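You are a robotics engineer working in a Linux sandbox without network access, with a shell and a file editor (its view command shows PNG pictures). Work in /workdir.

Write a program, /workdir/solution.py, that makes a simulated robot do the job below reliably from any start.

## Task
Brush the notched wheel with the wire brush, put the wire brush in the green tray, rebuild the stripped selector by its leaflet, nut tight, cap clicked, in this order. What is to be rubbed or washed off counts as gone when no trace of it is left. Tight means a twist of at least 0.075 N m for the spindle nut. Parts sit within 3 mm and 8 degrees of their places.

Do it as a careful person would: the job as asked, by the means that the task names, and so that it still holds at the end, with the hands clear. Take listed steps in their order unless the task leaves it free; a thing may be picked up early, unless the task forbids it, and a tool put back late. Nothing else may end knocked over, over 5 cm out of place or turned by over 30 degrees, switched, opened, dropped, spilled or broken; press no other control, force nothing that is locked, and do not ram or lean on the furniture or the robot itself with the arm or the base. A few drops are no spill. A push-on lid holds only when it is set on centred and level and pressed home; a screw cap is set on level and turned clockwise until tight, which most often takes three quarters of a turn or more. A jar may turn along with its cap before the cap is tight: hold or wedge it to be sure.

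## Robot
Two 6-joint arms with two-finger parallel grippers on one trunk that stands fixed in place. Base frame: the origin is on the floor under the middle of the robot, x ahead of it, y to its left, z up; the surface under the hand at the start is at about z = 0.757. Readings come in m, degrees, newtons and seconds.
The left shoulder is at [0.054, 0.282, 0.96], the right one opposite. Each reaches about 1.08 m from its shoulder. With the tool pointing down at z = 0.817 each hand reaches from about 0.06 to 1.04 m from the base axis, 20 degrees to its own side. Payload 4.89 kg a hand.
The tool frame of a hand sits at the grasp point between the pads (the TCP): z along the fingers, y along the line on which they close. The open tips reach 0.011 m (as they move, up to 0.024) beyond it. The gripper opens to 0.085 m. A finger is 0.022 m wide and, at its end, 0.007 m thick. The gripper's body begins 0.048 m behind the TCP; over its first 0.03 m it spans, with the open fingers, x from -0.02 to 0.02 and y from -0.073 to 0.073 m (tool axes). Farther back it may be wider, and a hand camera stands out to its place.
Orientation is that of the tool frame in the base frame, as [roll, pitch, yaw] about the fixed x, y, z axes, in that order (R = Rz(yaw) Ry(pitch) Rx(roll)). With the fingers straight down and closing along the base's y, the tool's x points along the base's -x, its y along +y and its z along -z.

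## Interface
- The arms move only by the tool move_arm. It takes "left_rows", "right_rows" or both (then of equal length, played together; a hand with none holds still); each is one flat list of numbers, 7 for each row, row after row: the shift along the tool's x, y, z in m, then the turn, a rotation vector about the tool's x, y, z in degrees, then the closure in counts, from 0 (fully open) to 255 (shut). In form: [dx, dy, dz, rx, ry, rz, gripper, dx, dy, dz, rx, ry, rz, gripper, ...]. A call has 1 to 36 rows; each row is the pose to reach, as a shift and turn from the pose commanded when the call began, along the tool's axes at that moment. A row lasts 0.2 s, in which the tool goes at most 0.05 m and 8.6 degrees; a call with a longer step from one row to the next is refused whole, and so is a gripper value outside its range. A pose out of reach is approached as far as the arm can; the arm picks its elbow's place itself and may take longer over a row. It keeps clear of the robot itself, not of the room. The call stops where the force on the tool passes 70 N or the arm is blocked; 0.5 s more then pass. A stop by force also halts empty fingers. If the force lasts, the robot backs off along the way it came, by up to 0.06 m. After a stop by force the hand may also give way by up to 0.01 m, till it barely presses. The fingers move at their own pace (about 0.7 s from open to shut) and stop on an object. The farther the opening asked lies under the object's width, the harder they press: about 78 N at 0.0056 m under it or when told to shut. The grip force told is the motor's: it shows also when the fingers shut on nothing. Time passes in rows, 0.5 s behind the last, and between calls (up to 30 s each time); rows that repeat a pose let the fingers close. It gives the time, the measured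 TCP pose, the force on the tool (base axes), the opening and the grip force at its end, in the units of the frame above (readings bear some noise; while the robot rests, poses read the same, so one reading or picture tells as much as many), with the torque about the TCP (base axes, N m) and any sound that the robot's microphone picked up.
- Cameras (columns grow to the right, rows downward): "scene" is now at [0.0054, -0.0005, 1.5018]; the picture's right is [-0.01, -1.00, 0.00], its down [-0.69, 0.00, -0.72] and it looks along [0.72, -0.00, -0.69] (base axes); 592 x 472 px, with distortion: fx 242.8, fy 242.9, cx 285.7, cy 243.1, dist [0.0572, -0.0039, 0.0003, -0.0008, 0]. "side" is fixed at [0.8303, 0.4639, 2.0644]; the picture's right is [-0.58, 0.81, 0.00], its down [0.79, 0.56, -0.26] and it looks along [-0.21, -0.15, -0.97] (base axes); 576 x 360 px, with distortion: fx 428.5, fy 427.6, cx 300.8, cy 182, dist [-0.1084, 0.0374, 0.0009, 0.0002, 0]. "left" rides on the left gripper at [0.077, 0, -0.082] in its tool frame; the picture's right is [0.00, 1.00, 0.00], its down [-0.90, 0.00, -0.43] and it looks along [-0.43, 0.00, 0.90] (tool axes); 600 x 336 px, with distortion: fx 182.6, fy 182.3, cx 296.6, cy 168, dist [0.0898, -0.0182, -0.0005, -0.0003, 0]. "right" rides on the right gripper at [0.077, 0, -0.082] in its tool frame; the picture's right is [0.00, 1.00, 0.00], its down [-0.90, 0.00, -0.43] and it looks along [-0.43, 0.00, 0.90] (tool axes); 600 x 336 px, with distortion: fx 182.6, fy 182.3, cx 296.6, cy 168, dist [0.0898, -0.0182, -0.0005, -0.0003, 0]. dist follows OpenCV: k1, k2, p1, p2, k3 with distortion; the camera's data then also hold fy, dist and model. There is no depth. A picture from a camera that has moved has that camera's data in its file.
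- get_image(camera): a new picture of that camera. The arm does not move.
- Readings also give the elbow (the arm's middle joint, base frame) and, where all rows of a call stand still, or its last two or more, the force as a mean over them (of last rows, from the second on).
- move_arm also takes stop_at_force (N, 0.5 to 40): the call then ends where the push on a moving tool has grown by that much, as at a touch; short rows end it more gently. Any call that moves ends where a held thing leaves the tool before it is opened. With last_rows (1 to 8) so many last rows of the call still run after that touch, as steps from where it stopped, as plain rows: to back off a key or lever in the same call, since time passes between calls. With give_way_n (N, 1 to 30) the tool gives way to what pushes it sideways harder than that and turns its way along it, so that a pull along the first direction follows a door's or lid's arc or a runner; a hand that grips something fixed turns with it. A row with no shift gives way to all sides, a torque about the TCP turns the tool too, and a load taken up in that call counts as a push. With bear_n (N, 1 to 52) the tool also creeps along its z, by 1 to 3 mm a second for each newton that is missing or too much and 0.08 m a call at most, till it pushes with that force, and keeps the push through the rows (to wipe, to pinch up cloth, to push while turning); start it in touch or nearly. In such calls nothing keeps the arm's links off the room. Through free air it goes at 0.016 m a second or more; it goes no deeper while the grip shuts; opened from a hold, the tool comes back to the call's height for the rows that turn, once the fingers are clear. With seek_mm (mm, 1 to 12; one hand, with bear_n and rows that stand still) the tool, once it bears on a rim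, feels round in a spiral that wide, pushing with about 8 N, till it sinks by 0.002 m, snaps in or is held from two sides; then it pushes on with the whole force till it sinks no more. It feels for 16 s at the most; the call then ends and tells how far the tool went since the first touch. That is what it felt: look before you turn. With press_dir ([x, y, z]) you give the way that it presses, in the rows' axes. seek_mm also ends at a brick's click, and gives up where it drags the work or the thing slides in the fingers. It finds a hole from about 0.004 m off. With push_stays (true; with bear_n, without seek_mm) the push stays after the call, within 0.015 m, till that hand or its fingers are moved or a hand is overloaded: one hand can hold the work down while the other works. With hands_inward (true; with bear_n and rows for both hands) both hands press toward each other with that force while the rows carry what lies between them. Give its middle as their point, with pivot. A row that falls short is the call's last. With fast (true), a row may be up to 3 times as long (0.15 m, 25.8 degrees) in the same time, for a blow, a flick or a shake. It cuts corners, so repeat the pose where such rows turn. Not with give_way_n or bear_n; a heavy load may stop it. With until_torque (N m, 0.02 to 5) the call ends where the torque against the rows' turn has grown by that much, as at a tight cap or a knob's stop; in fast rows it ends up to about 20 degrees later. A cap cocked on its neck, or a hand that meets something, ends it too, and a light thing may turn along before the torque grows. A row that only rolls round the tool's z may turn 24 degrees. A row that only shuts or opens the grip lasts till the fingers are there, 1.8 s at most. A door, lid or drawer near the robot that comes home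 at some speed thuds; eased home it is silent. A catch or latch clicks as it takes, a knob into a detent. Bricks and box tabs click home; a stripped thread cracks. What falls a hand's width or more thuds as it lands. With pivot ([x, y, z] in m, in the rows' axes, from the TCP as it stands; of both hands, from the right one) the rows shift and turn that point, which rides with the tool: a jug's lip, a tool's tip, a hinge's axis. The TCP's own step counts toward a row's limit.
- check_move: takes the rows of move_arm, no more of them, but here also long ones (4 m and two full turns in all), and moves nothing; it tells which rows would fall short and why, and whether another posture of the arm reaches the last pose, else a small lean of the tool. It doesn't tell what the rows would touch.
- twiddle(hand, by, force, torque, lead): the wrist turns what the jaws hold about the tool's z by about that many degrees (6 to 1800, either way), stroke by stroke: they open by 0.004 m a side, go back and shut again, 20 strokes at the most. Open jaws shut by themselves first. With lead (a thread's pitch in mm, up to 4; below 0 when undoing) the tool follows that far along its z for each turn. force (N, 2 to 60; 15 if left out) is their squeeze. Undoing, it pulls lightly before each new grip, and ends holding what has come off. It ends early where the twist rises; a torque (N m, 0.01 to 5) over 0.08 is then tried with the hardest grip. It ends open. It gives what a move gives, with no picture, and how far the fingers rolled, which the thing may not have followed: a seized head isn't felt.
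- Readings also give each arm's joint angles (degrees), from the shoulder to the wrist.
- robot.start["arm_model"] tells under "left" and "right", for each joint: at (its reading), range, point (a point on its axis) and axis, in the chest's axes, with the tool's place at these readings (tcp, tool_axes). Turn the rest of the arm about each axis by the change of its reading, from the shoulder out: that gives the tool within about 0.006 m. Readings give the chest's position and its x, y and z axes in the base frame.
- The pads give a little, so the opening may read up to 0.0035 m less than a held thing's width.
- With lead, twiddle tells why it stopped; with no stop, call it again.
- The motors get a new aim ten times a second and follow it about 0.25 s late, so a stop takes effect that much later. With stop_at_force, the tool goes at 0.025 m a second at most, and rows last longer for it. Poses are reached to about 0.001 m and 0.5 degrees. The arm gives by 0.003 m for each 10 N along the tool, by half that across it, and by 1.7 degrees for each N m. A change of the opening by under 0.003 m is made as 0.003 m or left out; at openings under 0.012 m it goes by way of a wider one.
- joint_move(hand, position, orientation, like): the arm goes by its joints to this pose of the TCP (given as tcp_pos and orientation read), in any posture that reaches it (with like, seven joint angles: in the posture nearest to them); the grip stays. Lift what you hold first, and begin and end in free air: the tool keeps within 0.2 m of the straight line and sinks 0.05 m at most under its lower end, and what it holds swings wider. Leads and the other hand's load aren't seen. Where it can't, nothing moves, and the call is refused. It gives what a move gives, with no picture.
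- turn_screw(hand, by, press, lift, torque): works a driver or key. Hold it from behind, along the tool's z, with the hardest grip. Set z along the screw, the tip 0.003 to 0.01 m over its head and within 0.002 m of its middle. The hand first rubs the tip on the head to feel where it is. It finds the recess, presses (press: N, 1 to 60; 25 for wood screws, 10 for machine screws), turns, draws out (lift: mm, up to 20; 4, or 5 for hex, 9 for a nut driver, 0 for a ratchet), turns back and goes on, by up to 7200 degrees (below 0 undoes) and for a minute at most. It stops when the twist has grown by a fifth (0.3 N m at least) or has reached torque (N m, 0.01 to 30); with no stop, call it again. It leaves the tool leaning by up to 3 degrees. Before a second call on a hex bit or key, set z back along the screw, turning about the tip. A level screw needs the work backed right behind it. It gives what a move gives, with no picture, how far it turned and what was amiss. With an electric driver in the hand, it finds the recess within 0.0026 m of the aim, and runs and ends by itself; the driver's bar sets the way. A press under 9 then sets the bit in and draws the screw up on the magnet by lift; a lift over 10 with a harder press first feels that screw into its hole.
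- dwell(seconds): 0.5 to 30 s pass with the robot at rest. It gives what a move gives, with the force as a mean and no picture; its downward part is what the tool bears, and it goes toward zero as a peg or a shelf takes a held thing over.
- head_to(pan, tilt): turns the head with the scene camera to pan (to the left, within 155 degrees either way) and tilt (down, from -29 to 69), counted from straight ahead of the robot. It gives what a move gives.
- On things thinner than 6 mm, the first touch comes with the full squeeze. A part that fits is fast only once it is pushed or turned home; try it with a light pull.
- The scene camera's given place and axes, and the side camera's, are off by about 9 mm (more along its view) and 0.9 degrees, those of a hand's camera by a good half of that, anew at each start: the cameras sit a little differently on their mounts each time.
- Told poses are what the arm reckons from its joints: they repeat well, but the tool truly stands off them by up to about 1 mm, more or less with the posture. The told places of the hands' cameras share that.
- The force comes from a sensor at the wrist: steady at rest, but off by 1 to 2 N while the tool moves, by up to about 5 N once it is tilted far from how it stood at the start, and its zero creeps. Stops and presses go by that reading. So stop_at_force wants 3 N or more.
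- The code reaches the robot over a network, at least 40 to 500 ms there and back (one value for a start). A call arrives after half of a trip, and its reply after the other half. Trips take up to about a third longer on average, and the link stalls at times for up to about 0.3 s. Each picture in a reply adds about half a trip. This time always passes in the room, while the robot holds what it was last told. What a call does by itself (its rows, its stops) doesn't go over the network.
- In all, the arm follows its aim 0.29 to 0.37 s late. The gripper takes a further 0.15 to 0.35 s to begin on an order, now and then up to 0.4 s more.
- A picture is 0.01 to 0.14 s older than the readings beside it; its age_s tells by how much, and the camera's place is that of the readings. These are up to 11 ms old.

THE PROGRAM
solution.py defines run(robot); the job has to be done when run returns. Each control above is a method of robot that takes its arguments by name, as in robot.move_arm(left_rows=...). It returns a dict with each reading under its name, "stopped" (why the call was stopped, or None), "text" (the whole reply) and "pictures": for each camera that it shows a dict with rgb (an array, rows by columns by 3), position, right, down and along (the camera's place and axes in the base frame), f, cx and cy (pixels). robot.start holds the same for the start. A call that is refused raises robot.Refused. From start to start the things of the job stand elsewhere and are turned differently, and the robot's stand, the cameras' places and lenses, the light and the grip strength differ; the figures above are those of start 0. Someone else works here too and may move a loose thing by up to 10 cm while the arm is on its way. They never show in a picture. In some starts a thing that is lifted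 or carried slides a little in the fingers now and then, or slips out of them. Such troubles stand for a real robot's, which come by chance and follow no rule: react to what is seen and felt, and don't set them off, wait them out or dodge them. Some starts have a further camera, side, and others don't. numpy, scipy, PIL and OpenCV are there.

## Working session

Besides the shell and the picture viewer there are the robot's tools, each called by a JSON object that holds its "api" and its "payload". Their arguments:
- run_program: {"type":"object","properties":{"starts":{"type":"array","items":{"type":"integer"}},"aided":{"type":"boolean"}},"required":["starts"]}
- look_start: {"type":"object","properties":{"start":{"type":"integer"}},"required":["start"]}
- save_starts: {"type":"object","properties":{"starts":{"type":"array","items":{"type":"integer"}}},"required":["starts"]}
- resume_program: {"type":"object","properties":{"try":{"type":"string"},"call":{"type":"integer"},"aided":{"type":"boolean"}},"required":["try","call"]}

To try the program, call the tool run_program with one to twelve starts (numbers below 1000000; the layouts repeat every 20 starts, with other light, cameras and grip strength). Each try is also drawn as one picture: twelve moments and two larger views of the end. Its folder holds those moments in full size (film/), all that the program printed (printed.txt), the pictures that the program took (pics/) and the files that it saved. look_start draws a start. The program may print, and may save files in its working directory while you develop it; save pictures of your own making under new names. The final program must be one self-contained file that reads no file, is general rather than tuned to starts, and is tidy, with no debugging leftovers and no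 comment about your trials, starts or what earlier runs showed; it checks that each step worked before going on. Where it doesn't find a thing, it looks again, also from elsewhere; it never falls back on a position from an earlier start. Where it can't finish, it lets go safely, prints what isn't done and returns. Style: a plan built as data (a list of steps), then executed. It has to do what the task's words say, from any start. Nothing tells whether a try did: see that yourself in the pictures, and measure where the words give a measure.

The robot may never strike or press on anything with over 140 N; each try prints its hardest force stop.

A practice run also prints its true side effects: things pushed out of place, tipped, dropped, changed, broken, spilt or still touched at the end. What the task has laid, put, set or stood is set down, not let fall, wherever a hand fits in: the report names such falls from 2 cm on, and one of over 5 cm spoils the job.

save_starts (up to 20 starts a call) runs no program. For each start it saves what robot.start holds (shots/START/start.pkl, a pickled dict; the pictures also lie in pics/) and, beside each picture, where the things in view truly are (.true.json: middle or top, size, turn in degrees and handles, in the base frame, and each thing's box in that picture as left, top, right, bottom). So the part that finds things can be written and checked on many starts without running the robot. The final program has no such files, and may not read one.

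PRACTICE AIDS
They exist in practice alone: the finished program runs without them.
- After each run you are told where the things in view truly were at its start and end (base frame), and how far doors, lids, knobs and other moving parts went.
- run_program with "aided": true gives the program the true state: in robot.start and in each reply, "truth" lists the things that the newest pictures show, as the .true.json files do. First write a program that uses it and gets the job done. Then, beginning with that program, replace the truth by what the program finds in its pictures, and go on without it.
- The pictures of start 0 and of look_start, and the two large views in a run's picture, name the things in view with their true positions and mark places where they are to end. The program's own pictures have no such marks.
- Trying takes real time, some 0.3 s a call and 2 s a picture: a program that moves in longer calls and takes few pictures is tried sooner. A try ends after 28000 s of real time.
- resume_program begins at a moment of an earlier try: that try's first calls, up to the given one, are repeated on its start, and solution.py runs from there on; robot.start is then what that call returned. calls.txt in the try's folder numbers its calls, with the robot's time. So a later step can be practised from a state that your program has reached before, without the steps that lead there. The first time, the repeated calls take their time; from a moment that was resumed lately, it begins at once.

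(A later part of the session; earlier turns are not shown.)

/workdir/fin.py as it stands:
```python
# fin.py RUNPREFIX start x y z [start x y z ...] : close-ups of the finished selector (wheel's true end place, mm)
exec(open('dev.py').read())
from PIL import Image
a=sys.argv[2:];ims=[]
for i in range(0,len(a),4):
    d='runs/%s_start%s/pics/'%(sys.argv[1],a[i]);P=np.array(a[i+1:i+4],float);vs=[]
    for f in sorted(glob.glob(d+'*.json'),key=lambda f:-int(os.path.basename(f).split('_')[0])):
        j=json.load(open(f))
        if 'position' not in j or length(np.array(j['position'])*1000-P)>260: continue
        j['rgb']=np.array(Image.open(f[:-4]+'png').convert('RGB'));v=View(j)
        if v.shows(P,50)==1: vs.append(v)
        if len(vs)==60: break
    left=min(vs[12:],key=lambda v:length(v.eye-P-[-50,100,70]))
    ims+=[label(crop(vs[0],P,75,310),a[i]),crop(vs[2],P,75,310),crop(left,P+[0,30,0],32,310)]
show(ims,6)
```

View /workdir/v/a.png

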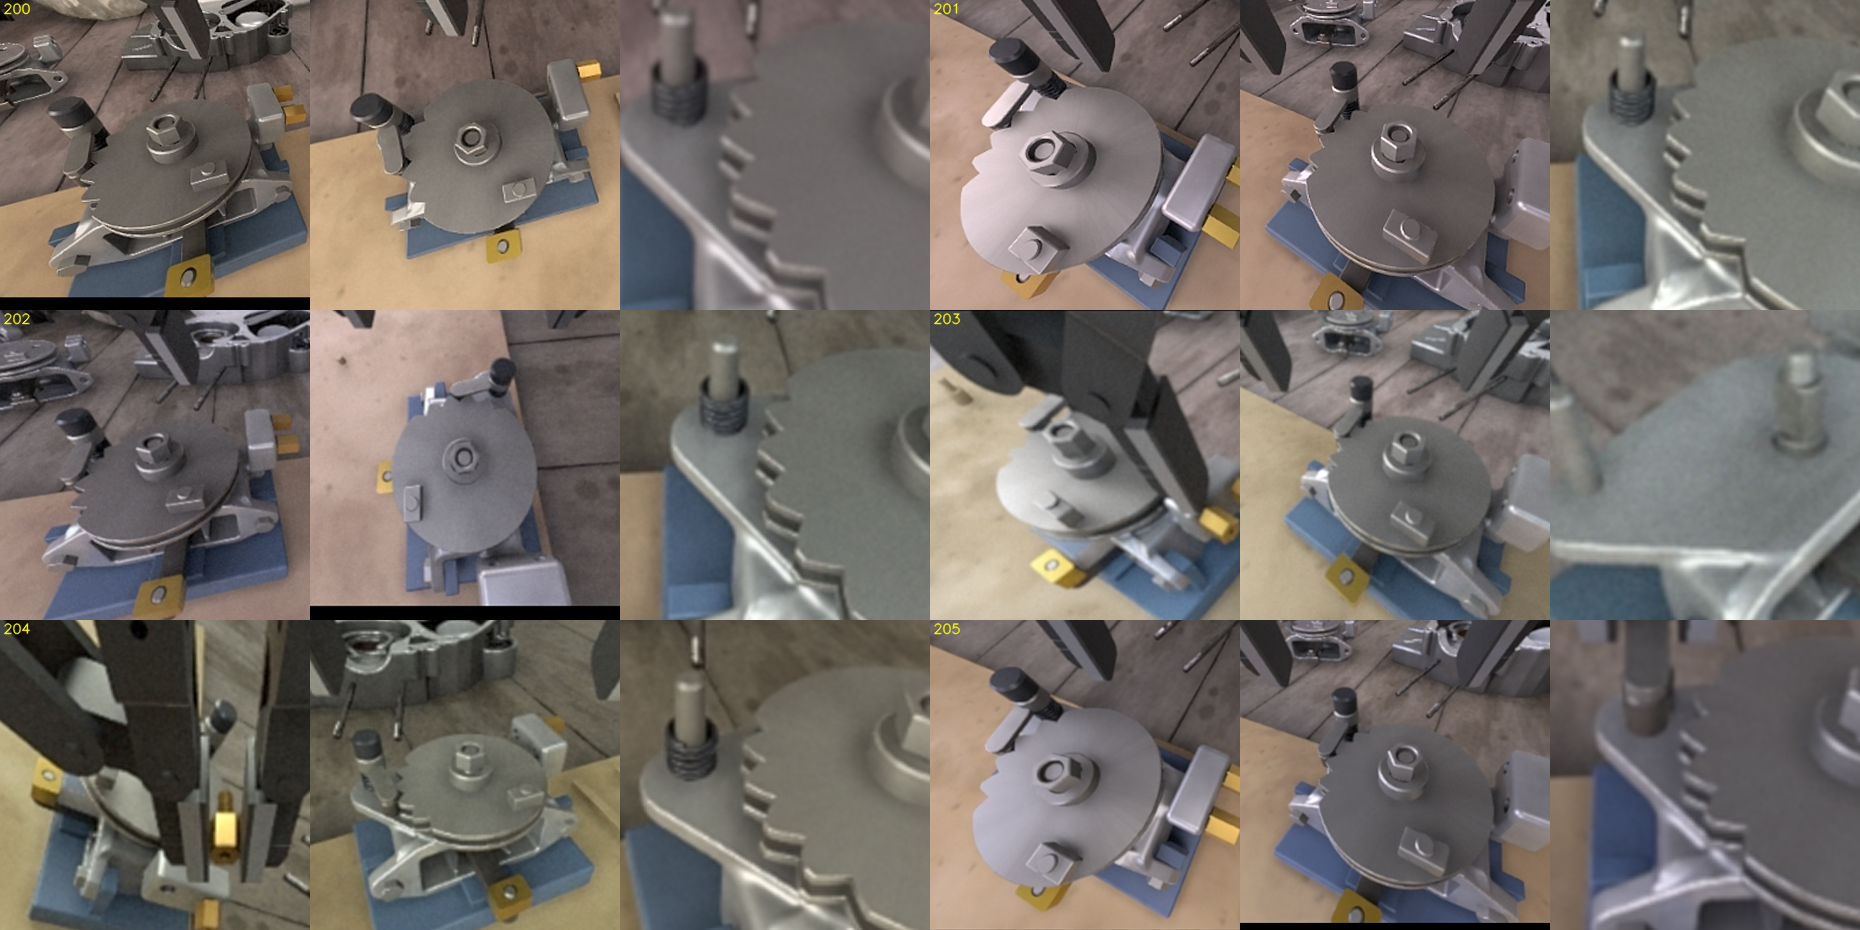

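{"api": "run_program", "payload": {"starts": [206,207,208,209,210,211]}}

```text
start 206: the program ran to its end; ended at 1626 s after 828 calls; force stops 0; side effects: none; picture: runs/042_start206/film.png
truly, at the start (base frame, m): wire brush middle [0.887, -0.159, 0.775], turned 88.0 degrees; notched wheel middle [0.65, -0.074, 0.778], turned 93.0 degrees; green tray top [0.617, -0.386, 0.765], turned -88.0 degrees; shift arm middle [0.599, 0.117, 0.779], turned 108.0 degrees; selector spindle middle [0.708, -0.073, 0.801], turned -94.0 degrees; lever spring middle [0.741, 0.006, 0.776], turned 180.0 degrees; detent lever middle [0.771, 0.332, 0.775], turned 141.0 degrees; brass shoe middle [0.672, 0.226, 0.774], turned -152.0 degrees; cable adjuster middle [0.604, -0.062, 0.775], turned -4.0 degrees; cable adjuster middle [0.6, -0.124, 0.775], turned -4.0 degrees; spindle nut middle [0.668, 0.278, 0.774], turned -48.0 degrees; black pivot cap middle [0.701, 0.314, 0.774], turned -57.0 degrees; selector housing middle [0.712, 0.127, 0.812], turned -94.0 degrees; selector parts board middle [0.668, 0.12, 0.774], turned -94.0 degrees; green tray middle [0.617, -0.386, 0.768], turned -88.0 degrees; selector wheel middle [0.949, 0.323, 0.809], turned to 0.0 degrees (shut -36.0, open 36.0)
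truly, at the end (base frame, m): wire brush middle [0.617, -0.384, 0.779], turned -88.0 degrees; notched wheel middle [0.711, 0.126, 0.84], turned -95.0 degrees; green tray top [0.617, -0.386, 0.765], turned -88.0 degrees; shift arm middle [0.691, 0.129, 0.802], turned -95.0 degrees; selector spindle middle [0.711, 0.127, 0.825], turned -95.0 degrees; lever spring middle [0.739, 0.167, 0.835], turned -34.0 degrees; detent lever middle [0.728, 0.168, 0.841], turned -92.0 degrees; brass shoe middle [0.666, 0.131, 0.807], turned -96.0 degrees; cable adjuster middle [0.737, 0.066, 0.836], turned -5.0 degrees; cable adjuster middle [0.716, 0.067, 0.836], turned -5.0 degrees; spindle nut middle [0.711, 0.127, 0.853], turned 62.0 degrees; black pivot cap middle [0.739, 0.167, 0.855], turned -64.0 degrees; piston middle [0.533, -0.583, 0.791], turned -64.0 degrees; stator plate middle [0.513, -0.666, 0.771], turned -84.0 degrees; green tray middle [0.617, -0.386, 0.768], turned -88.0 degrees
truly, parts that move: selector wheel turns from -36 (shut) to 36 (open) degrees: 0 at the start, 0 to 0 on the way, 0 at the end; roller lever turns from 0 (shut) to 18 (open) degrees: 0.1 at the start, 0.1 to 0.1 on the way, 0.1 at the end; degreaser spray trigger turns from 0 (shut) to 20 (open) degrees: -0 at the start, -0 to -0 on the way, -0 at the end; lever roller turns from 0 (shut) to 360 (open) degrees: 0.2 at the start, 0.2 to 0.2 on the way, 0.2 at the end
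All steps are done.

start 207: the program ran to its end; ended at 1519 s after 842 calls; force stops 0; side effects: none; picture: runs/042_start207/film.png
truly, at the start (base frame, m): wire brush middle [0.911, -0.253, 0.764], turned 69.0 degrees; notched wheel middle [0.766, -0.146, 0.775], turned -82.0 degrees; green tray top [0.654, -0.495, 0.754], turned -98.0 degrees; shift arm middle [0.715, -0.296, 0.768], turned 168.0 degrees; selector spindle middle [0.748, -0.206, 0.79], turned -97.0 degrees; lever spring middle [0.681, -0.175, 0.765], turned -111.0 degrees; detent lever middle [0.66, 0.053, 0.764], turned 77.0 degrees; brass shoe middle [0.675, 0.244, 0.763], turned 89.0 degrees; cable adjuster middle [0.645, -0.189, 0.764], turned -7.0 degrees; cable adjuster middle [0.637, -0.251, 0.764], turned -7.0 degrees; spindle nut middle [0.694, 0.152, 0.763], turned 143.0 degrees; black pivot cap middle [0.673, 0.191, 0.763], turned -96.0 degrees; green tray middle [0.654, -0.495, 0.757], turned -98.0 degrees; selector parts board middle [0.718, -0.01, 0.763], turned -97.0 degrees; selector housing middle [0.763, -0.006, 0.802], turned -97.0 degrees; piston middle [0.548, -0.705, 0.782], turned -67.0 degrees
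truly, at the end (base frame, m): wire brush middle [0.654, -0.495, 0.768], turned -97.0 degrees; notched wheel middle [0.762, -0.006, 0.83], turned -97.0 degrees; green tray top [0.654, -0.495, 0.754], turned -98.0 degrees; shift arm middle [0.741, -0.003, 0.792], turned -98.0 degrees; selector spindle middle [0.762, -0.006, 0.814], turned -98.0 degrees; lever spring middle [0.791, 0.033, 0.824], turned -76.0 degrees; detent lever middle [0.78, 0.034, 0.83], turned -95.0 degrees; brass shoe middle [0.716, 0.0, 0.796], turned 80.0 degrees; cable adjuster middle [0.784, -0.068, 0.825], turned -9.0 degrees; cable adjuster middle [0.764, -0.066, 0.825], turned -7.0 degrees; spindle nut middle [0.762, -0.006, 0.842], turned -121.0 degrees; black pivot cap middle [0.791, 0.033, 0.844], turned -89.0 degrees; piston middle [0.548, -0.705, 0.782], turned -67.0 degrees; green tray middle [0.654, -0.495, 0.757], turned -98.0 degrees
truly, parts that move: roller lever turns from 0 (shut) to 18 (open) degrees: 0.1 at the start, 0.1 to 0.1 on the way, 0.1 at the end; selector wheel turns from -36 (shut) to 36 (open) degrees: 0 at the start, 0 to 0 on the way, 0 at the end; degreaser spray trigger turns from 0 (shut) to 20 (open) degrees: -0 at the start, -0 to -0 on the way, -0 at the end; lever roller turns from 0 (shut) to 360 (open) degrees: 0.2 at the start, 0.2 to 0.2 on the way, 0.2 at the end
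All steps are done.

start 208: the program ran to its end; ended at 1702 s after 978 calls; force stops 0; side effects: none; picture: runs/042_start208/film.png
truly, at the start (base frame, m): wire brush middle [0.792, 0.027, 0.781], turned 78.0 degrees; notched wheel middle [0.575, 0.127, 0.789], turned 1.0 degrees; green tray top [0.556, -0.259, 0.77], turned -81.0 degrees; shift arm middle [0.47, 0.031, 0.779], turned -19.0 degrees; selector spindle middle [0.641, 0.053, 0.807], turned -87.0 degrees; lever spring middle [0.65, 0.38, 0.781], turned 97.0 degrees; detent lever middle [0.47, 0.217, 0.775], turned -45.0 degrees; brass shoe middle [0.571, 0.447, 0.78], turned -89.0 degrees; cable adjuster middle [0.533, 0.051, 0.78], turned 3.0 degrees; cable adjuster middle [0.537, -0.013, 0.78], turned 3.0 degrees; spindle nut middle [0.553, 0.326, 0.779], turned -169.0 degrees; black pivot cap middle [0.508, 0.433, 0.78], turned -148.0 degrees; selector wheel middle [0.829, 0.481, 0.813], turned to 0.0 degrees (shut -36.0, open 36.0); selector housing middle [0.619, 0.258, 0.819], turned -87.0 degrees; roller lever middle [0.829, 0.528, 0.82], turned to 0.1 degrees (shut 0.0, open 18.0); gear selector middle [0.834, 0.483, 0.795], turned -67.0 degrees
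truly, at the end (base frame, m): wire brush middle [0.555, -0.26, 0.785], turned -81.0 degrees; notched wheel middle [0.619, 0.257, 0.848], turned -87.0 degrees; green tray top [0.556, -0.259, 0.77], turned -81.0 degrees; shift arm middle [0.598, 0.257, 0.809], turned -87.0 degrees; selector spindle middle [0.619, 0.258, 0.831], turned -88.0 degrees; lever spring middle [0.642, 0.302, 0.842], turned 152.0 degrees; detent lever middle [0.63, 0.301, 0.848], turned -84.0 degrees; brass shoe middle [0.572, 0.255, 0.813], turned -89.0 degrees; cable adjuster middle [0.653, 0.199, 0.843], turned 2.0 degrees; cable adjuster middle [0.631, 0.198, 0.843], turned 2.0 degrees; black pivot cap middle [0.642, 0.303, 0.863], turned -161.0 degrees; piston middle [0.528, -0.469, 0.794], turned -57.0 degrees; stator plate middle [0.519, -0.555, 0.777], turned -77.0 degrees; grease tin lid middle [0.469, -0.803, 0.812], turned -87.0 degrees
truly, parts that move: selector wheel turns from -36 (shut) to 36 (open) degrees: 0 at the start, 0 to 0 on the way, 0 at the end; roller lever turns from 0 (shut) to 18 (open) degrees: 0.1 at the start, 0.1 to 0.1 on the way, 0.1 at the end; lever roller turns from 0 (shut) to 360 (open) degrees: 0.1 at the start, 0.1 to 0.1 on the way, 0.1 at the end
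put on the notched wheel: the notched wheel slipped from the fingers
plug in the back cable adjuster: the cable adjuster does not go home
plug in the back cable adjuster: the cable adjuster has rolled in the fingers
plug in the back cable adjuster: the fingers missed the cable adjuster
All steps are done.

start 209: the program ran to its end; ended at 1921 s after 1038 calls; force stops 0; side effects: none; picture: runs/042_start209/film.png
truly, at the start (base frame, m): wire brush middle [0.824, -0.085, 0.767], turned -175.0 degrees; notched wheel middle [0.701, 0.068, 0.769], turned 161.0 degrees; green tray top [0.539, -0.298, 0.757], turned -104.0 degrees; shift arm middle [0.63, 0.364, 0.77], turned -28.0 degrees; selector spindle middle [0.639, -0.004, 0.792], turned -94.0 degrees; lever spring middle [0.7, 0.364, 0.768], turned 2.0 degrees; detent lever middle [0.722, 0.489, 0.758], turned 139.0 degrees; brass shoe middle [0.63, 0.477, 0.766], turned -53.0 degrees; cable adjuster middle [0.536, 0.008, 0.767], turned -4.0 degrees; cable adjuster middle [0.532, -0.053, 0.767], turned -4.0 degrees; spindle nut middle [0.642, 0.299, 0.766], turned 154.0 degrees; black pivot cap middle [0.558, 0.335, 0.766], turned 76.0 degrees; selector housing middle [0.645, 0.194, 0.804], turned -94.0 degrees; selector parts board middle [0.601, 0.188, 0.766], turned -94.0 degrees; selector wheel middle [0.884, 0.388, 0.797], turned to 0.0 degrees (shut -36.0, open 36.0); roller lever middle [0.89, 0.431, 0.803], turned to 0.0 degrees (shut 0.0, open 18.0)
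truly, at the end (base frame, m): wire brush middle [0.539, -0.302, 0.771], turned -104.0 degrees; notched wheel middle [0.644, 0.194, 0.831], turned -95.0 degrees; green tray top [0.539, -0.298, 0.757], turned -104.0 degrees; shift arm middle [0.624, 0.197, 0.794], turned -96.0 degrees; selector spindle middle [0.644, 0.195, 0.816], turned -95.0 degrees; detent lever middle [0.66, 0.234, 0.832], turned -93.0 degrees; brass shoe middle [0.599, 0.199, 0.798], turned -95.0 degrees; cable adjuster middle [0.669, 0.134, 0.827], turned -5.0 degrees; cable adjuster middle [0.648, 0.136, 0.827], turned -6.0 degrees; spindle nut middle [0.644, 0.194, 0.844], turned -121.0 degrees; piston middle [0.461, -0.514, 0.782], turned -64.0 degrees; stator plate middle [0.44, -0.598, 0.763], turned 96.0 degrees; degreaser spray trigger middle [0.795, -0.714, 0.978], turned to -0.0 degrees (shut 0.0, open 20.0); parts wash pan middle [0.585, -0.744, 0.791], turned -94.0 degrees
truly, parts that move: selector wheel turns from -36 (shut) to 36 (open) degrees: 0 at the start, 0 to 0 on the way, 0 at the end; roller lever turns from 0 (shut) to 18 (open) degrees: 0 at the start, 0 to 0 on the way, 0 at the end; degreaser spray trigger turns from 0 (shut) to 20 (open) degrees: -0 at the start, -0 to -0 on the way, -0 at the end; lever roller turns from 0 (shut) to 360 (open) degrees: 0 at the start, 0 to 0 on the way, 0 at the end
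slide in the shift arm: the shift arm slipped from the fingers
put on the detent lever: the detent lever slipped from the fingers
put on the detent lever: the fingers missed the detent lever
All steps are done.

start 210: the program ran to its end; ended at 1777 s after 921 calls; force stops 0; side effects: none; picture: runs/042_start210/film.png
truly, at the start (base frame, m): wire brush middle [0.991, -0.273, 0.782], turned 165.0 degrees; notched wheel middle [0.835, -0.07, 0.791], turned 170.0 degrees; green tray top [0.752, -0.44, 0.771], turned -74.0 degrees; shift arm middle [0.781, -0.239, 0.786], turned -81.0 degrees; selector spindle middle [0.802, -0.132, 0.808], turned -93.0 degrees; lever spring middle [0.716, -0.038, 0.783], turned -132.0 degrees; detent lever middle [0.766, 0.355, 0.782], turned -116.0 degrees; brass shoe middle [0.708, 0.025, 0.781], turned -93.0 degrees; cable adjuster middle [0.695, -0.122, 0.782], turned -3.0 degrees; cable adjuster middle [0.692, -0.185, 0.782], turned -3.0 degrees; spindle nut middle [0.81, 0.206, 0.781], turned 5.0 degrees; black pivot cap middle [0.844, 0.267, 0.781], turned -169.0 degrees; green tray middle [0.752, -0.44, 0.774], turned -74.0 degrees; selector parts board middle [0.758, 0.065, 0.781], turned -93.0 degrees; selector housing middle [0.803, 0.072, 0.82], turned -93.0 degrees; piston middle [0.631, -0.64, 0.798], turned -63.0 degrees
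truly, at the end (base frame, m): wire brush middle [0.752, -0.438, 0.786], turned 106.0 degrees; notched wheel middle [0.802, 0.071, 0.849], turned -95.0 degrees; green tray top [0.752, -0.44, 0.771], turned -74.0 degrees; shift arm middle [0.781, 0.073, 0.81], turned -94.0 degrees; selector spindle middle [0.802, 0.072, 0.832], turned -95.0 degrees; lever spring middle [0.83, 0.113, 0.843], turned -51.0 degrees; detent lever middle [0.819, 0.113, 0.849], turned -91.0 degrees; brass shoe middle [0.755, 0.075, 0.814], turned -96.0 degrees; cable adjuster middle [0.83, 0.01, 0.844], turned -4.0 degrees; cable adjuster middle [0.808, 0.011, 0.844], turned -4.0 degrees; spindle nut middle [0.802, 0.072, 0.861], turned 30.0 degrees; black pivot cap middle [0.83, 0.113, 0.863], turned -171.0 degrees; piston middle [0.631, -0.64, 0.798], turned -63.0 degrees
truly, parts that move: roller lever turns from 0 (shut) to 18 (open) degrees: 0 at the start, 0 to 0 on the way, 0 at the end; selector wheel turns from -36 (shut) to 36 (open) degrees: 0 at the start, 0 to 0 on the way, 0 at the end; lever roller turns from 0 (shut) to 360 (open) degrees: 0.1 at the start, 0.1 to 0.1 on the way, 0.1 at the end; degreaser spray trigger turns from 0 (shut) to 20 (open) degrees: -0 at the start, -0 to -0 on the way, -0 at the end
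slide in the shift arm: the shift arm slipped from the fingers
All steps are done.

start 211: the program ran to its end; ended at 1920 s after 866 calls; force stops 0; side effects: none; picture: runs/042_start211/film.png
truly, at the start (base frame, m): wire brush middle [0.947, -0.146, 0.766], turned 80.0 degrees; notched wheel middle [0.702, -0.008, 0.773], turned -25.0 degrees; green tray top [0.757, -0.387, 0.756], turned -70.0 degrees; shift arm middle [0.618, 0.164, 0.769], turned 39.0 degrees; selector spindle middle [0.771, -0.062, 0.791], turned -85.0 degrees; lever spring middle [0.752, 0.252, 0.767], turned -100.0 degrees; detent lever middle [0.664, 0.101, 0.766], turned 43.0 degrees; brass shoe middle [0.678, 0.057, 0.765], turned 56.0 degrees; cable adjuster middle [0.67, -0.065, 0.766], turned 5.0 degrees; cable adjuster middle [0.675, -0.125, 0.766], turned 5.0 degrees; spindle nut middle [0.657, 0.272, 0.765], turned 162.0 degrees; black pivot cap middle [0.728, 0.395, 0.765], turned -144.0 degrees; selector housing middle [0.747, 0.131, 0.802], turned -85.0 degrees; selector parts board middle [0.706, 0.118, 0.765], turned -85.0 degrees; green tray middle [0.757, -0.387, 0.759], turned -70.0 degrees; roller lever middle [0.954, 0.408, 0.807], turned to 0.1 degrees (shut 0.0, open 18.0)
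truly, at the end (base frame, m): wire brush middle [0.758, -0.388, 0.77], turned -69.0 degrees; notched wheel middle [0.747, 0.13, 0.829], turned -86.0 degrees; green tray top [0.757, -0.387, 0.756], turned -70.0 degrees; shift arm middle [0.727, 0.129, 0.792], turned -85.0 degrees; selector spindle middle [0.747, 0.131, 0.814], turned -87.0 degrees; lever spring middle [0.768, 0.173, 0.824], turned -43.0 degrees; detent lever middle [0.756, 0.172, 0.829], turned -84.0 degrees; brass shoe middle [0.702, 0.127, 0.797], turned 91.0 degrees; cable adjuster middle [0.78, 0.076, 0.825], turned 3.0 degrees; cable adjuster middle [0.759, 0.074, 0.825], turned 3.0 degrees; spindle nut middle [0.747, 0.131, 0.841], turned 127.0 degrees; black pivot cap middle [0.767, 0.173, 0.843], turned -151.0 degrees; piston middle [0.674, -0.597, 0.783], turned -55.0 degrees
truly, parts that move: roller lever turns from 0 (shut) to 18 (open) degrees: 0.1 at the start, 0.1 to 0.1 on the way, 0.1 at the end; selector wheel turns from -36 (shut) to 36 (open) degrees: 0 at the start, 0 to 0 on the way, 0 at the end; lever roller turns from 0 (shut) to 360 (open) degrees: 0.2 at the start, 0.2 to 0.2 on the way, 0.2 at the end
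All steps are done.
```

```bash
cd /workdir
sed -i 's/left=min(vs\[12:\]/left=min(vs[12:48]/' fin.py
python3 fin.py 042 206 711 126 840 207 762 -6 830 208 619 257 848 209 644 194 831 210 802 71 849 211 747 130 829
```

```text
(no output)
```

View /workdir/v/a.png

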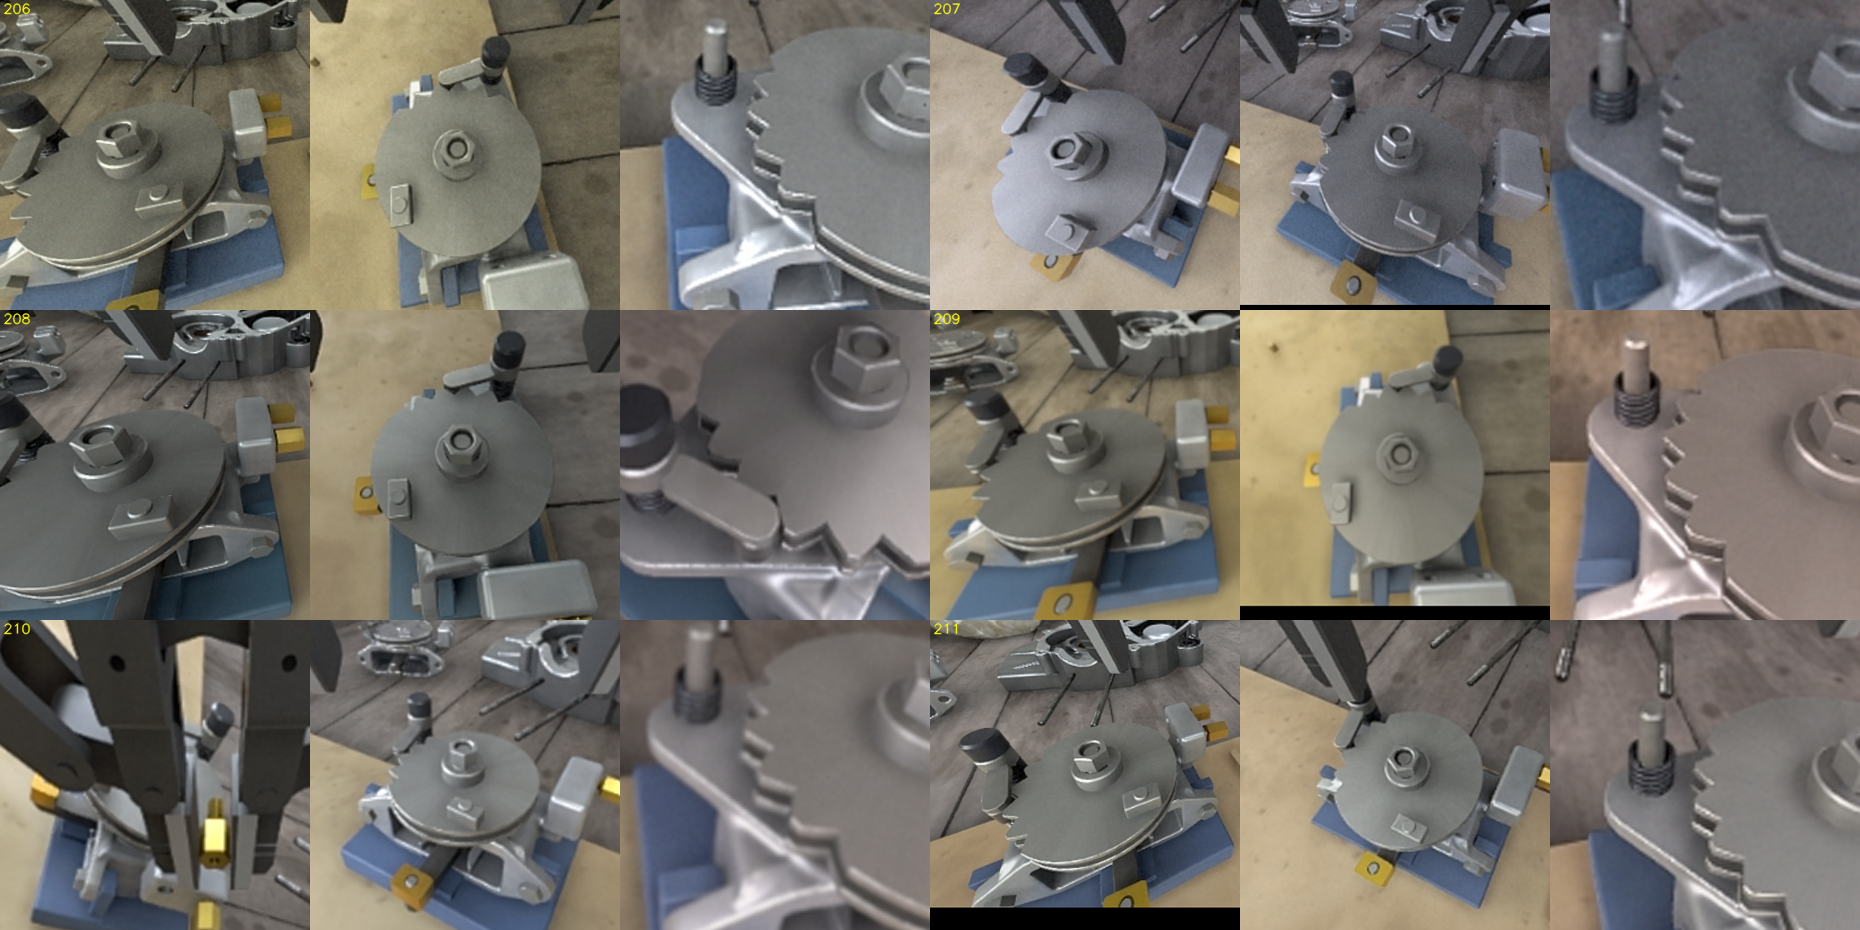

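```bash
cd /workdir && python3 fin.py 041 203 728 254 836
```

```text
(no output)
```

View /workdir/v/a.png

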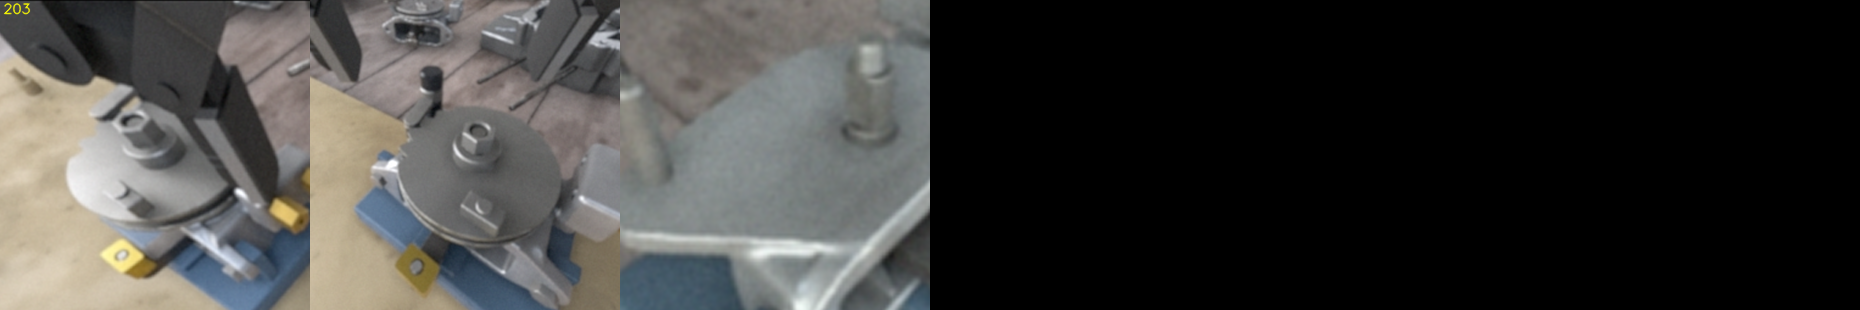

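{"api": "run_program", "payload": {"starts": [212,213,214,215]}}

```text
start 212: the program ran to its end; ended at 1759 s after 988 calls; force stops 0; side effects: none; picture: runs/043_start212/film.png
truly, at the start (base frame, m): wire brush middle [0.938, 0.046, 0.78], turned 173.0 degrees; notched wheel middle [0.664, 0.175, 0.791], turned 101.0 degrees; green tray top [0.648, -0.229, 0.77], turned -76.0 degrees; shift arm middle [0.665, 0.409, 0.784], turned 13.0 degrees; selector spindle middle [0.684, 0.104, 0.805], turned -79.0 degrees; lever spring middle [0.553, 0.115, 0.781], turned -15.0 degrees; detent lever middle [0.553, 0.456, 0.78], turned -141.0 degrees; brass shoe middle [0.514, 0.31, 0.78], turned -168.0 degrees; cable adjuster middle [0.583, 0.09, 0.78], turned 11.0 degrees; cable adjuster middle [0.594, 0.031, 0.78], turned 11.0 degrees; spindle nut middle [0.541, 0.405, 0.779], turned 128.0 degrees; black pivot cap middle [0.582, 0.514, 0.78], turned 47.0 degrees; selector housing middle [0.641, 0.293, 0.817], turned -79.0 degrees; selector parts board middle [0.6, 0.276, 0.78], turned -79.0 degrees; selector wheel middle [0.823, 0.541, 0.816], turned to 0.0 degrees (shut -36.0, open 36.0); roller lever middle [0.817, 0.591, 0.823], turned to 0.1 degrees (shut 0.0, open 18.0)
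truly, at the end (base frame, m): wire brush middle [0.648, -0.228, 0.784], turned -76.0 degrees; notched wheel middle [0.641, 0.294, 0.844], turned -81.0 degrees; green tray top [0.648, -0.229, 0.77], turned -76.0 degrees; shift arm middle [0.621, 0.291, 0.807], turned -81.0 degrees; selector spindle middle [0.641, 0.294, 0.828], turned -81.0 degrees; cable adjuster middle [0.679, 0.243, 0.839], turned 9.0 degrees; cable adjuster middle [0.659, 0.239, 0.839], turned 9.0 degrees; piston middle [0.642, -0.438, 0.798], turned -49.0 degrees; stator plate middle [0.642, -0.525, 0.778], turned -69.0 degrees
truly, parts that move: selector wheel turns from -36 (shut) to 36 (open) degrees: 0 at the start, 0 to 0 on the way, 0 at the end; roller lever turns from 0 (shut) to 18 (open) degrees: 0.1 at the start, 0.1 to 0.1 on the way, 0.1 at the end; degreaser spray trigger turns from 0 (shut) to 20 (open) degrees: -0 at the start, -0 to -0 on the way, -0 at the end; lever roller turns from 0 (shut) to 360 (open) degrees: 0.2 at the start, 0.2 to 0.2 on the way, 0.2 at the end
All steps are done.

start 213: the program ran to its end; ended at 1788 s after 886 calls; force stops 0; side effects: none; picture: runs/043_start213/film.png
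truly, at the start (base frame, m): wire brush middle [0.793, -0.252, 0.784], turned 71.0 degrees; notched wheel middle [0.605, -0.07, 0.794], turned 84.0 degrees; green tray top [0.573, -0.44, 0.773], turned -75.0 degrees; shift arm middle [0.572, -0.19, 0.787], turned 111.0 degrees; selector spindle middle [0.627, -0.15, 0.809], turned -91.0 degrees; lever spring middle [0.543, -0.003, 0.784], turned 97.0 degrees; detent lever middle [0.47, 0.179, 0.775], turned -33.0 degrees; brass shoe middle [0.572, 0.156, 0.783], turned 15.0 degrees; cable adjuster middle [0.523, -0.143, 0.783], turned -1.0 degrees; cable adjuster middle [0.522, -0.205, 0.783], turned -1.0 degrees; spindle nut middle [0.606, 0.169, 0.783], turned -83.0 degrees; black pivot cap middle [0.52, 0.222, 0.783], turned -140.0 degrees; green tray middle [0.573, -0.44, 0.776], turned -75.0 degrees; selector housing middle [0.623, 0.05, 0.821], turned -91.0 degrees; selector parts board middle [0.579, 0.041, 0.783], turned -91.0 degrees; piston middle [0.474, -0.667, 0.799], turned -61.0 degrees
truly, at the end (base frame, m): wire brush middle [0.575, -0.44, 0.788], turned -75.0 degrees; notched wheel middle [0.623, 0.05, 0.849], turned -92.0 degrees; green tray top [0.573, -0.44, 0.774], turned -75.0 degrees; shift arm middle [0.602, 0.051, 0.811], turned -92.0 degrees; selector spindle middle [0.623, 0.05, 0.833], turned -92.0 degrees; lever spring middle [0.649, 0.091, 0.843], turned 129.0 degrees; detent lever middle [0.638, 0.092, 0.849], turned -95.0 degrees; brass shoe middle [0.577, 0.051, 0.815], turned 87.0 degrees; cable adjuster middle [0.651, -0.01, 0.844], turned -2.0 degrees; cable adjuster middle [0.63, -0.01, 0.844], turned -2.0 degrees; spindle nut middle [0.623, 0.05, 0.862], turned -80.0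 degrees; black pivot cap middle [0.649, 0.091, 0.863], turned -135.0 degrees; gear selector leaflet middle [0.622, 0.663, 0.904], turned -104.0 degrees; piston middle [0.474, -0.667, 0.799], turned -61.0 degrees; green tray middle [0.573, -0.44, 0.776], turned -75.0 degrees; stator plate middle [0.457, -0.751, 0.779], turned -81.0 degrees
truly, parts that move: roller lever turns from 0 (shut) to 18 (open) degrees: 0.1 at the start, 0.1 to 0.1 on the way, 0.1 at the end; selector wheel turns from -36 (shut) to 36 (open) degrees: 0 at the start, 0 to 0 on the way, 0 at the end; lever roller turns from 0 (shut) to 360 (open) degrees: 0.2 at the start, 0.2 to 0.2 on the way, 0.2 at the end; degreaser spray trigger turns from 0 (shut) to 20 (open) degrees: -0 at the start, -0 to -0 on the way, -0 at the end
All steps are done.

start 214: the program ran to its end; ended at 1938 s after 1114 calls; force stops 0; side effects: none; picture: runs/043_start214/film.png
truly, at the start (base frame, m): wire brush middle [0.847, -0.148, 0.768], turned 66.0 degrees; notched wheel middle [0.651, -0.064, 0.776], turned -164.0 degrees; green tray top [0.616, -0.442, 0.758], turned -96.0 degrees; shift arm middle [0.628, 0.093, 0.772], turned -104.0 degrees; selector spindle middle [0.71, -0.127, 0.794], turned -94.0 degrees; lever spring middle [0.728, 0.386, 0.761], turned 129.0 degrees; detent lever middle [0.666, 0.394, 0.76], turned -48.0 degrees; brass shoe middle [0.661, 0.242, 0.768], turned 18.0 degrees; cable adjuster middle [0.607, -0.115, 0.768], turned -4.0 degrees; cable adjuster middle [0.602, -0.176, 0.768], turned -4.0 degrees; spindle nut middle [0.718, 0.258, 0.767], turned 17.0 degrees; black pivot cap middle [0.67, 0.296, 0.768], turned 37.0 degrees; selector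 housing middle [0.717, 0.071, 0.805], turned -94.0 degrees; selector parts board middle [0.673, 0.065, 0.768], turned -94.0 degrees; green tray middle [0.616, -0.442, 0.761], turned -96.0 degrees
truly, at the end (base frame, m): 
truly, parts that move: roller lever turns from 0 (shut) to 18 (open) degrees: 0 at the start, 0 to 0 on the way, 0 at the end; selector wheel turns from -36 (shut) to 36 (open) degrees: 0 at the start, 0 to 0 on the way, 0 at the end; lever roller turns from 0 (shut) to 360 (open) degrees: 0.1 at the start, 0.1 to 0.1 on the way, 0.1 at the end
put on the spring: the lever spring slipped from the fingers
All steps are done.

start 215: the program ran to its end; ended at 1567 s after 869 calls; force stops 0; side effects: none; picture: runs/043_start215/film.png
truly, at the start (base frame, m): wire brush middle [0.87, -0.491, 0.778], turned 14.0 degrees; notched wheel middle [0.677, -0.251, 0.789], turned 66.0 degrees; green tray top [0.555, -0.586, 0.767], turned -92.0 degrees; shift arm middle [0.567, -0.19, 0.782], turned 132.0 degrees; selector spindle middle [0.662, -0.316, 0.805], turned -104.0 degrees; lever spring middle [0.591, 0.04, 0.779], turned 136.0 degrees; detent lever middle [0.671, 0.145, 0.778], turned -1.0 degrees; brass shoe middle [0.783, 0.13, 0.777], turned 122.0 degrees; cable adjuster middle [0.556, -0.285, 0.778], turned -14.0 degrees; cable adjuster middle [0.54, -0.348, 0.778], turned -14.0 degrees; spindle nut middle [0.647, -0.053, 0.777], turned 93.0 degrees; black pivot cap middle [0.64, -0.013, 0.777], turned -104.0 degrees; green tray middle [0.555, -0.586, 0.77], turned -92.0 degrees; selector parts board middle [0.656, -0.109, 0.777], turned -104.0 degrees; selector housing middle [0.703, -0.11, 0.817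], turned -104.0 degrees
truly, at the end (base frame, m): wire brush middle [0.557, -0.585, 0.782], turned -90.0 degrees; notched wheel middle [0.701, -0.111, 0.847], turned -105.0 degrees; green tray top [0.555, -0.586, 0.767], turned -92.0 degrees; shift arm middle [0.68, -0.105, 0.807], turned -105.0 degrees; selector spindle middle [0.701, -0.11, 0.83], turned -105.0 degrees; detent lever middle [0.726, -0.071, 0.847], turned -102.0 degrees; brass shoe middle [0.654, -0.098, 0.811], turned 74.0 degrees; cable adjuster middle [0.717, -0.178, 0.842], turned -15.0 degrees; cable adjuster middle [0.696, -0.173, 0.842], turned -15.0 degrees; spindle nut middle [0.701, -0.11, 0.86], turned 153.0 degrees; black pivot cap middle [0.738, -0.073, 0.862], turned -148.0 degrees; green tray middle [0.555, -0.586, 0.77], turned -92.0 degrees; piston middle [0.399, -0.777, 0.793], turned -74.0 degrees
truly, parts that move: roller lever turns from 0 (shut) to 18 (open) degrees: 0.1 at the start, 0.1 to 0.1 on the way, 0.1 at the end; selector wheel turns from -36 (shut) to 36 (open) degrees: 0 at the start, 0 to 0 on the way, 0 at the end; lever roller turns from 0 (shut) to 360 (open) degrees: 0.2 at the start, 0.2 to 0.2 on the way, 0.2 at the end
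All steps are done.
```

```bash
cd /workdir
sed -i 's/left=min(vs\[12:48\]/left=min(vs[8:34]/' fin.py
python3 fin.py 041 203 728 254 836; cp v/a.png v/b.png
python3 fin.py 043 212 641 294 844 213 623 50 849 214 716 71 833 215 701 -111 847
python3 -c "
import cv2,numpy as np
cv2.imwrite('v/a.png',np.vstack([cv2.imread('v/a.png'),cv2.imread('v/b.png')]))"
```

```text
(no output)
```

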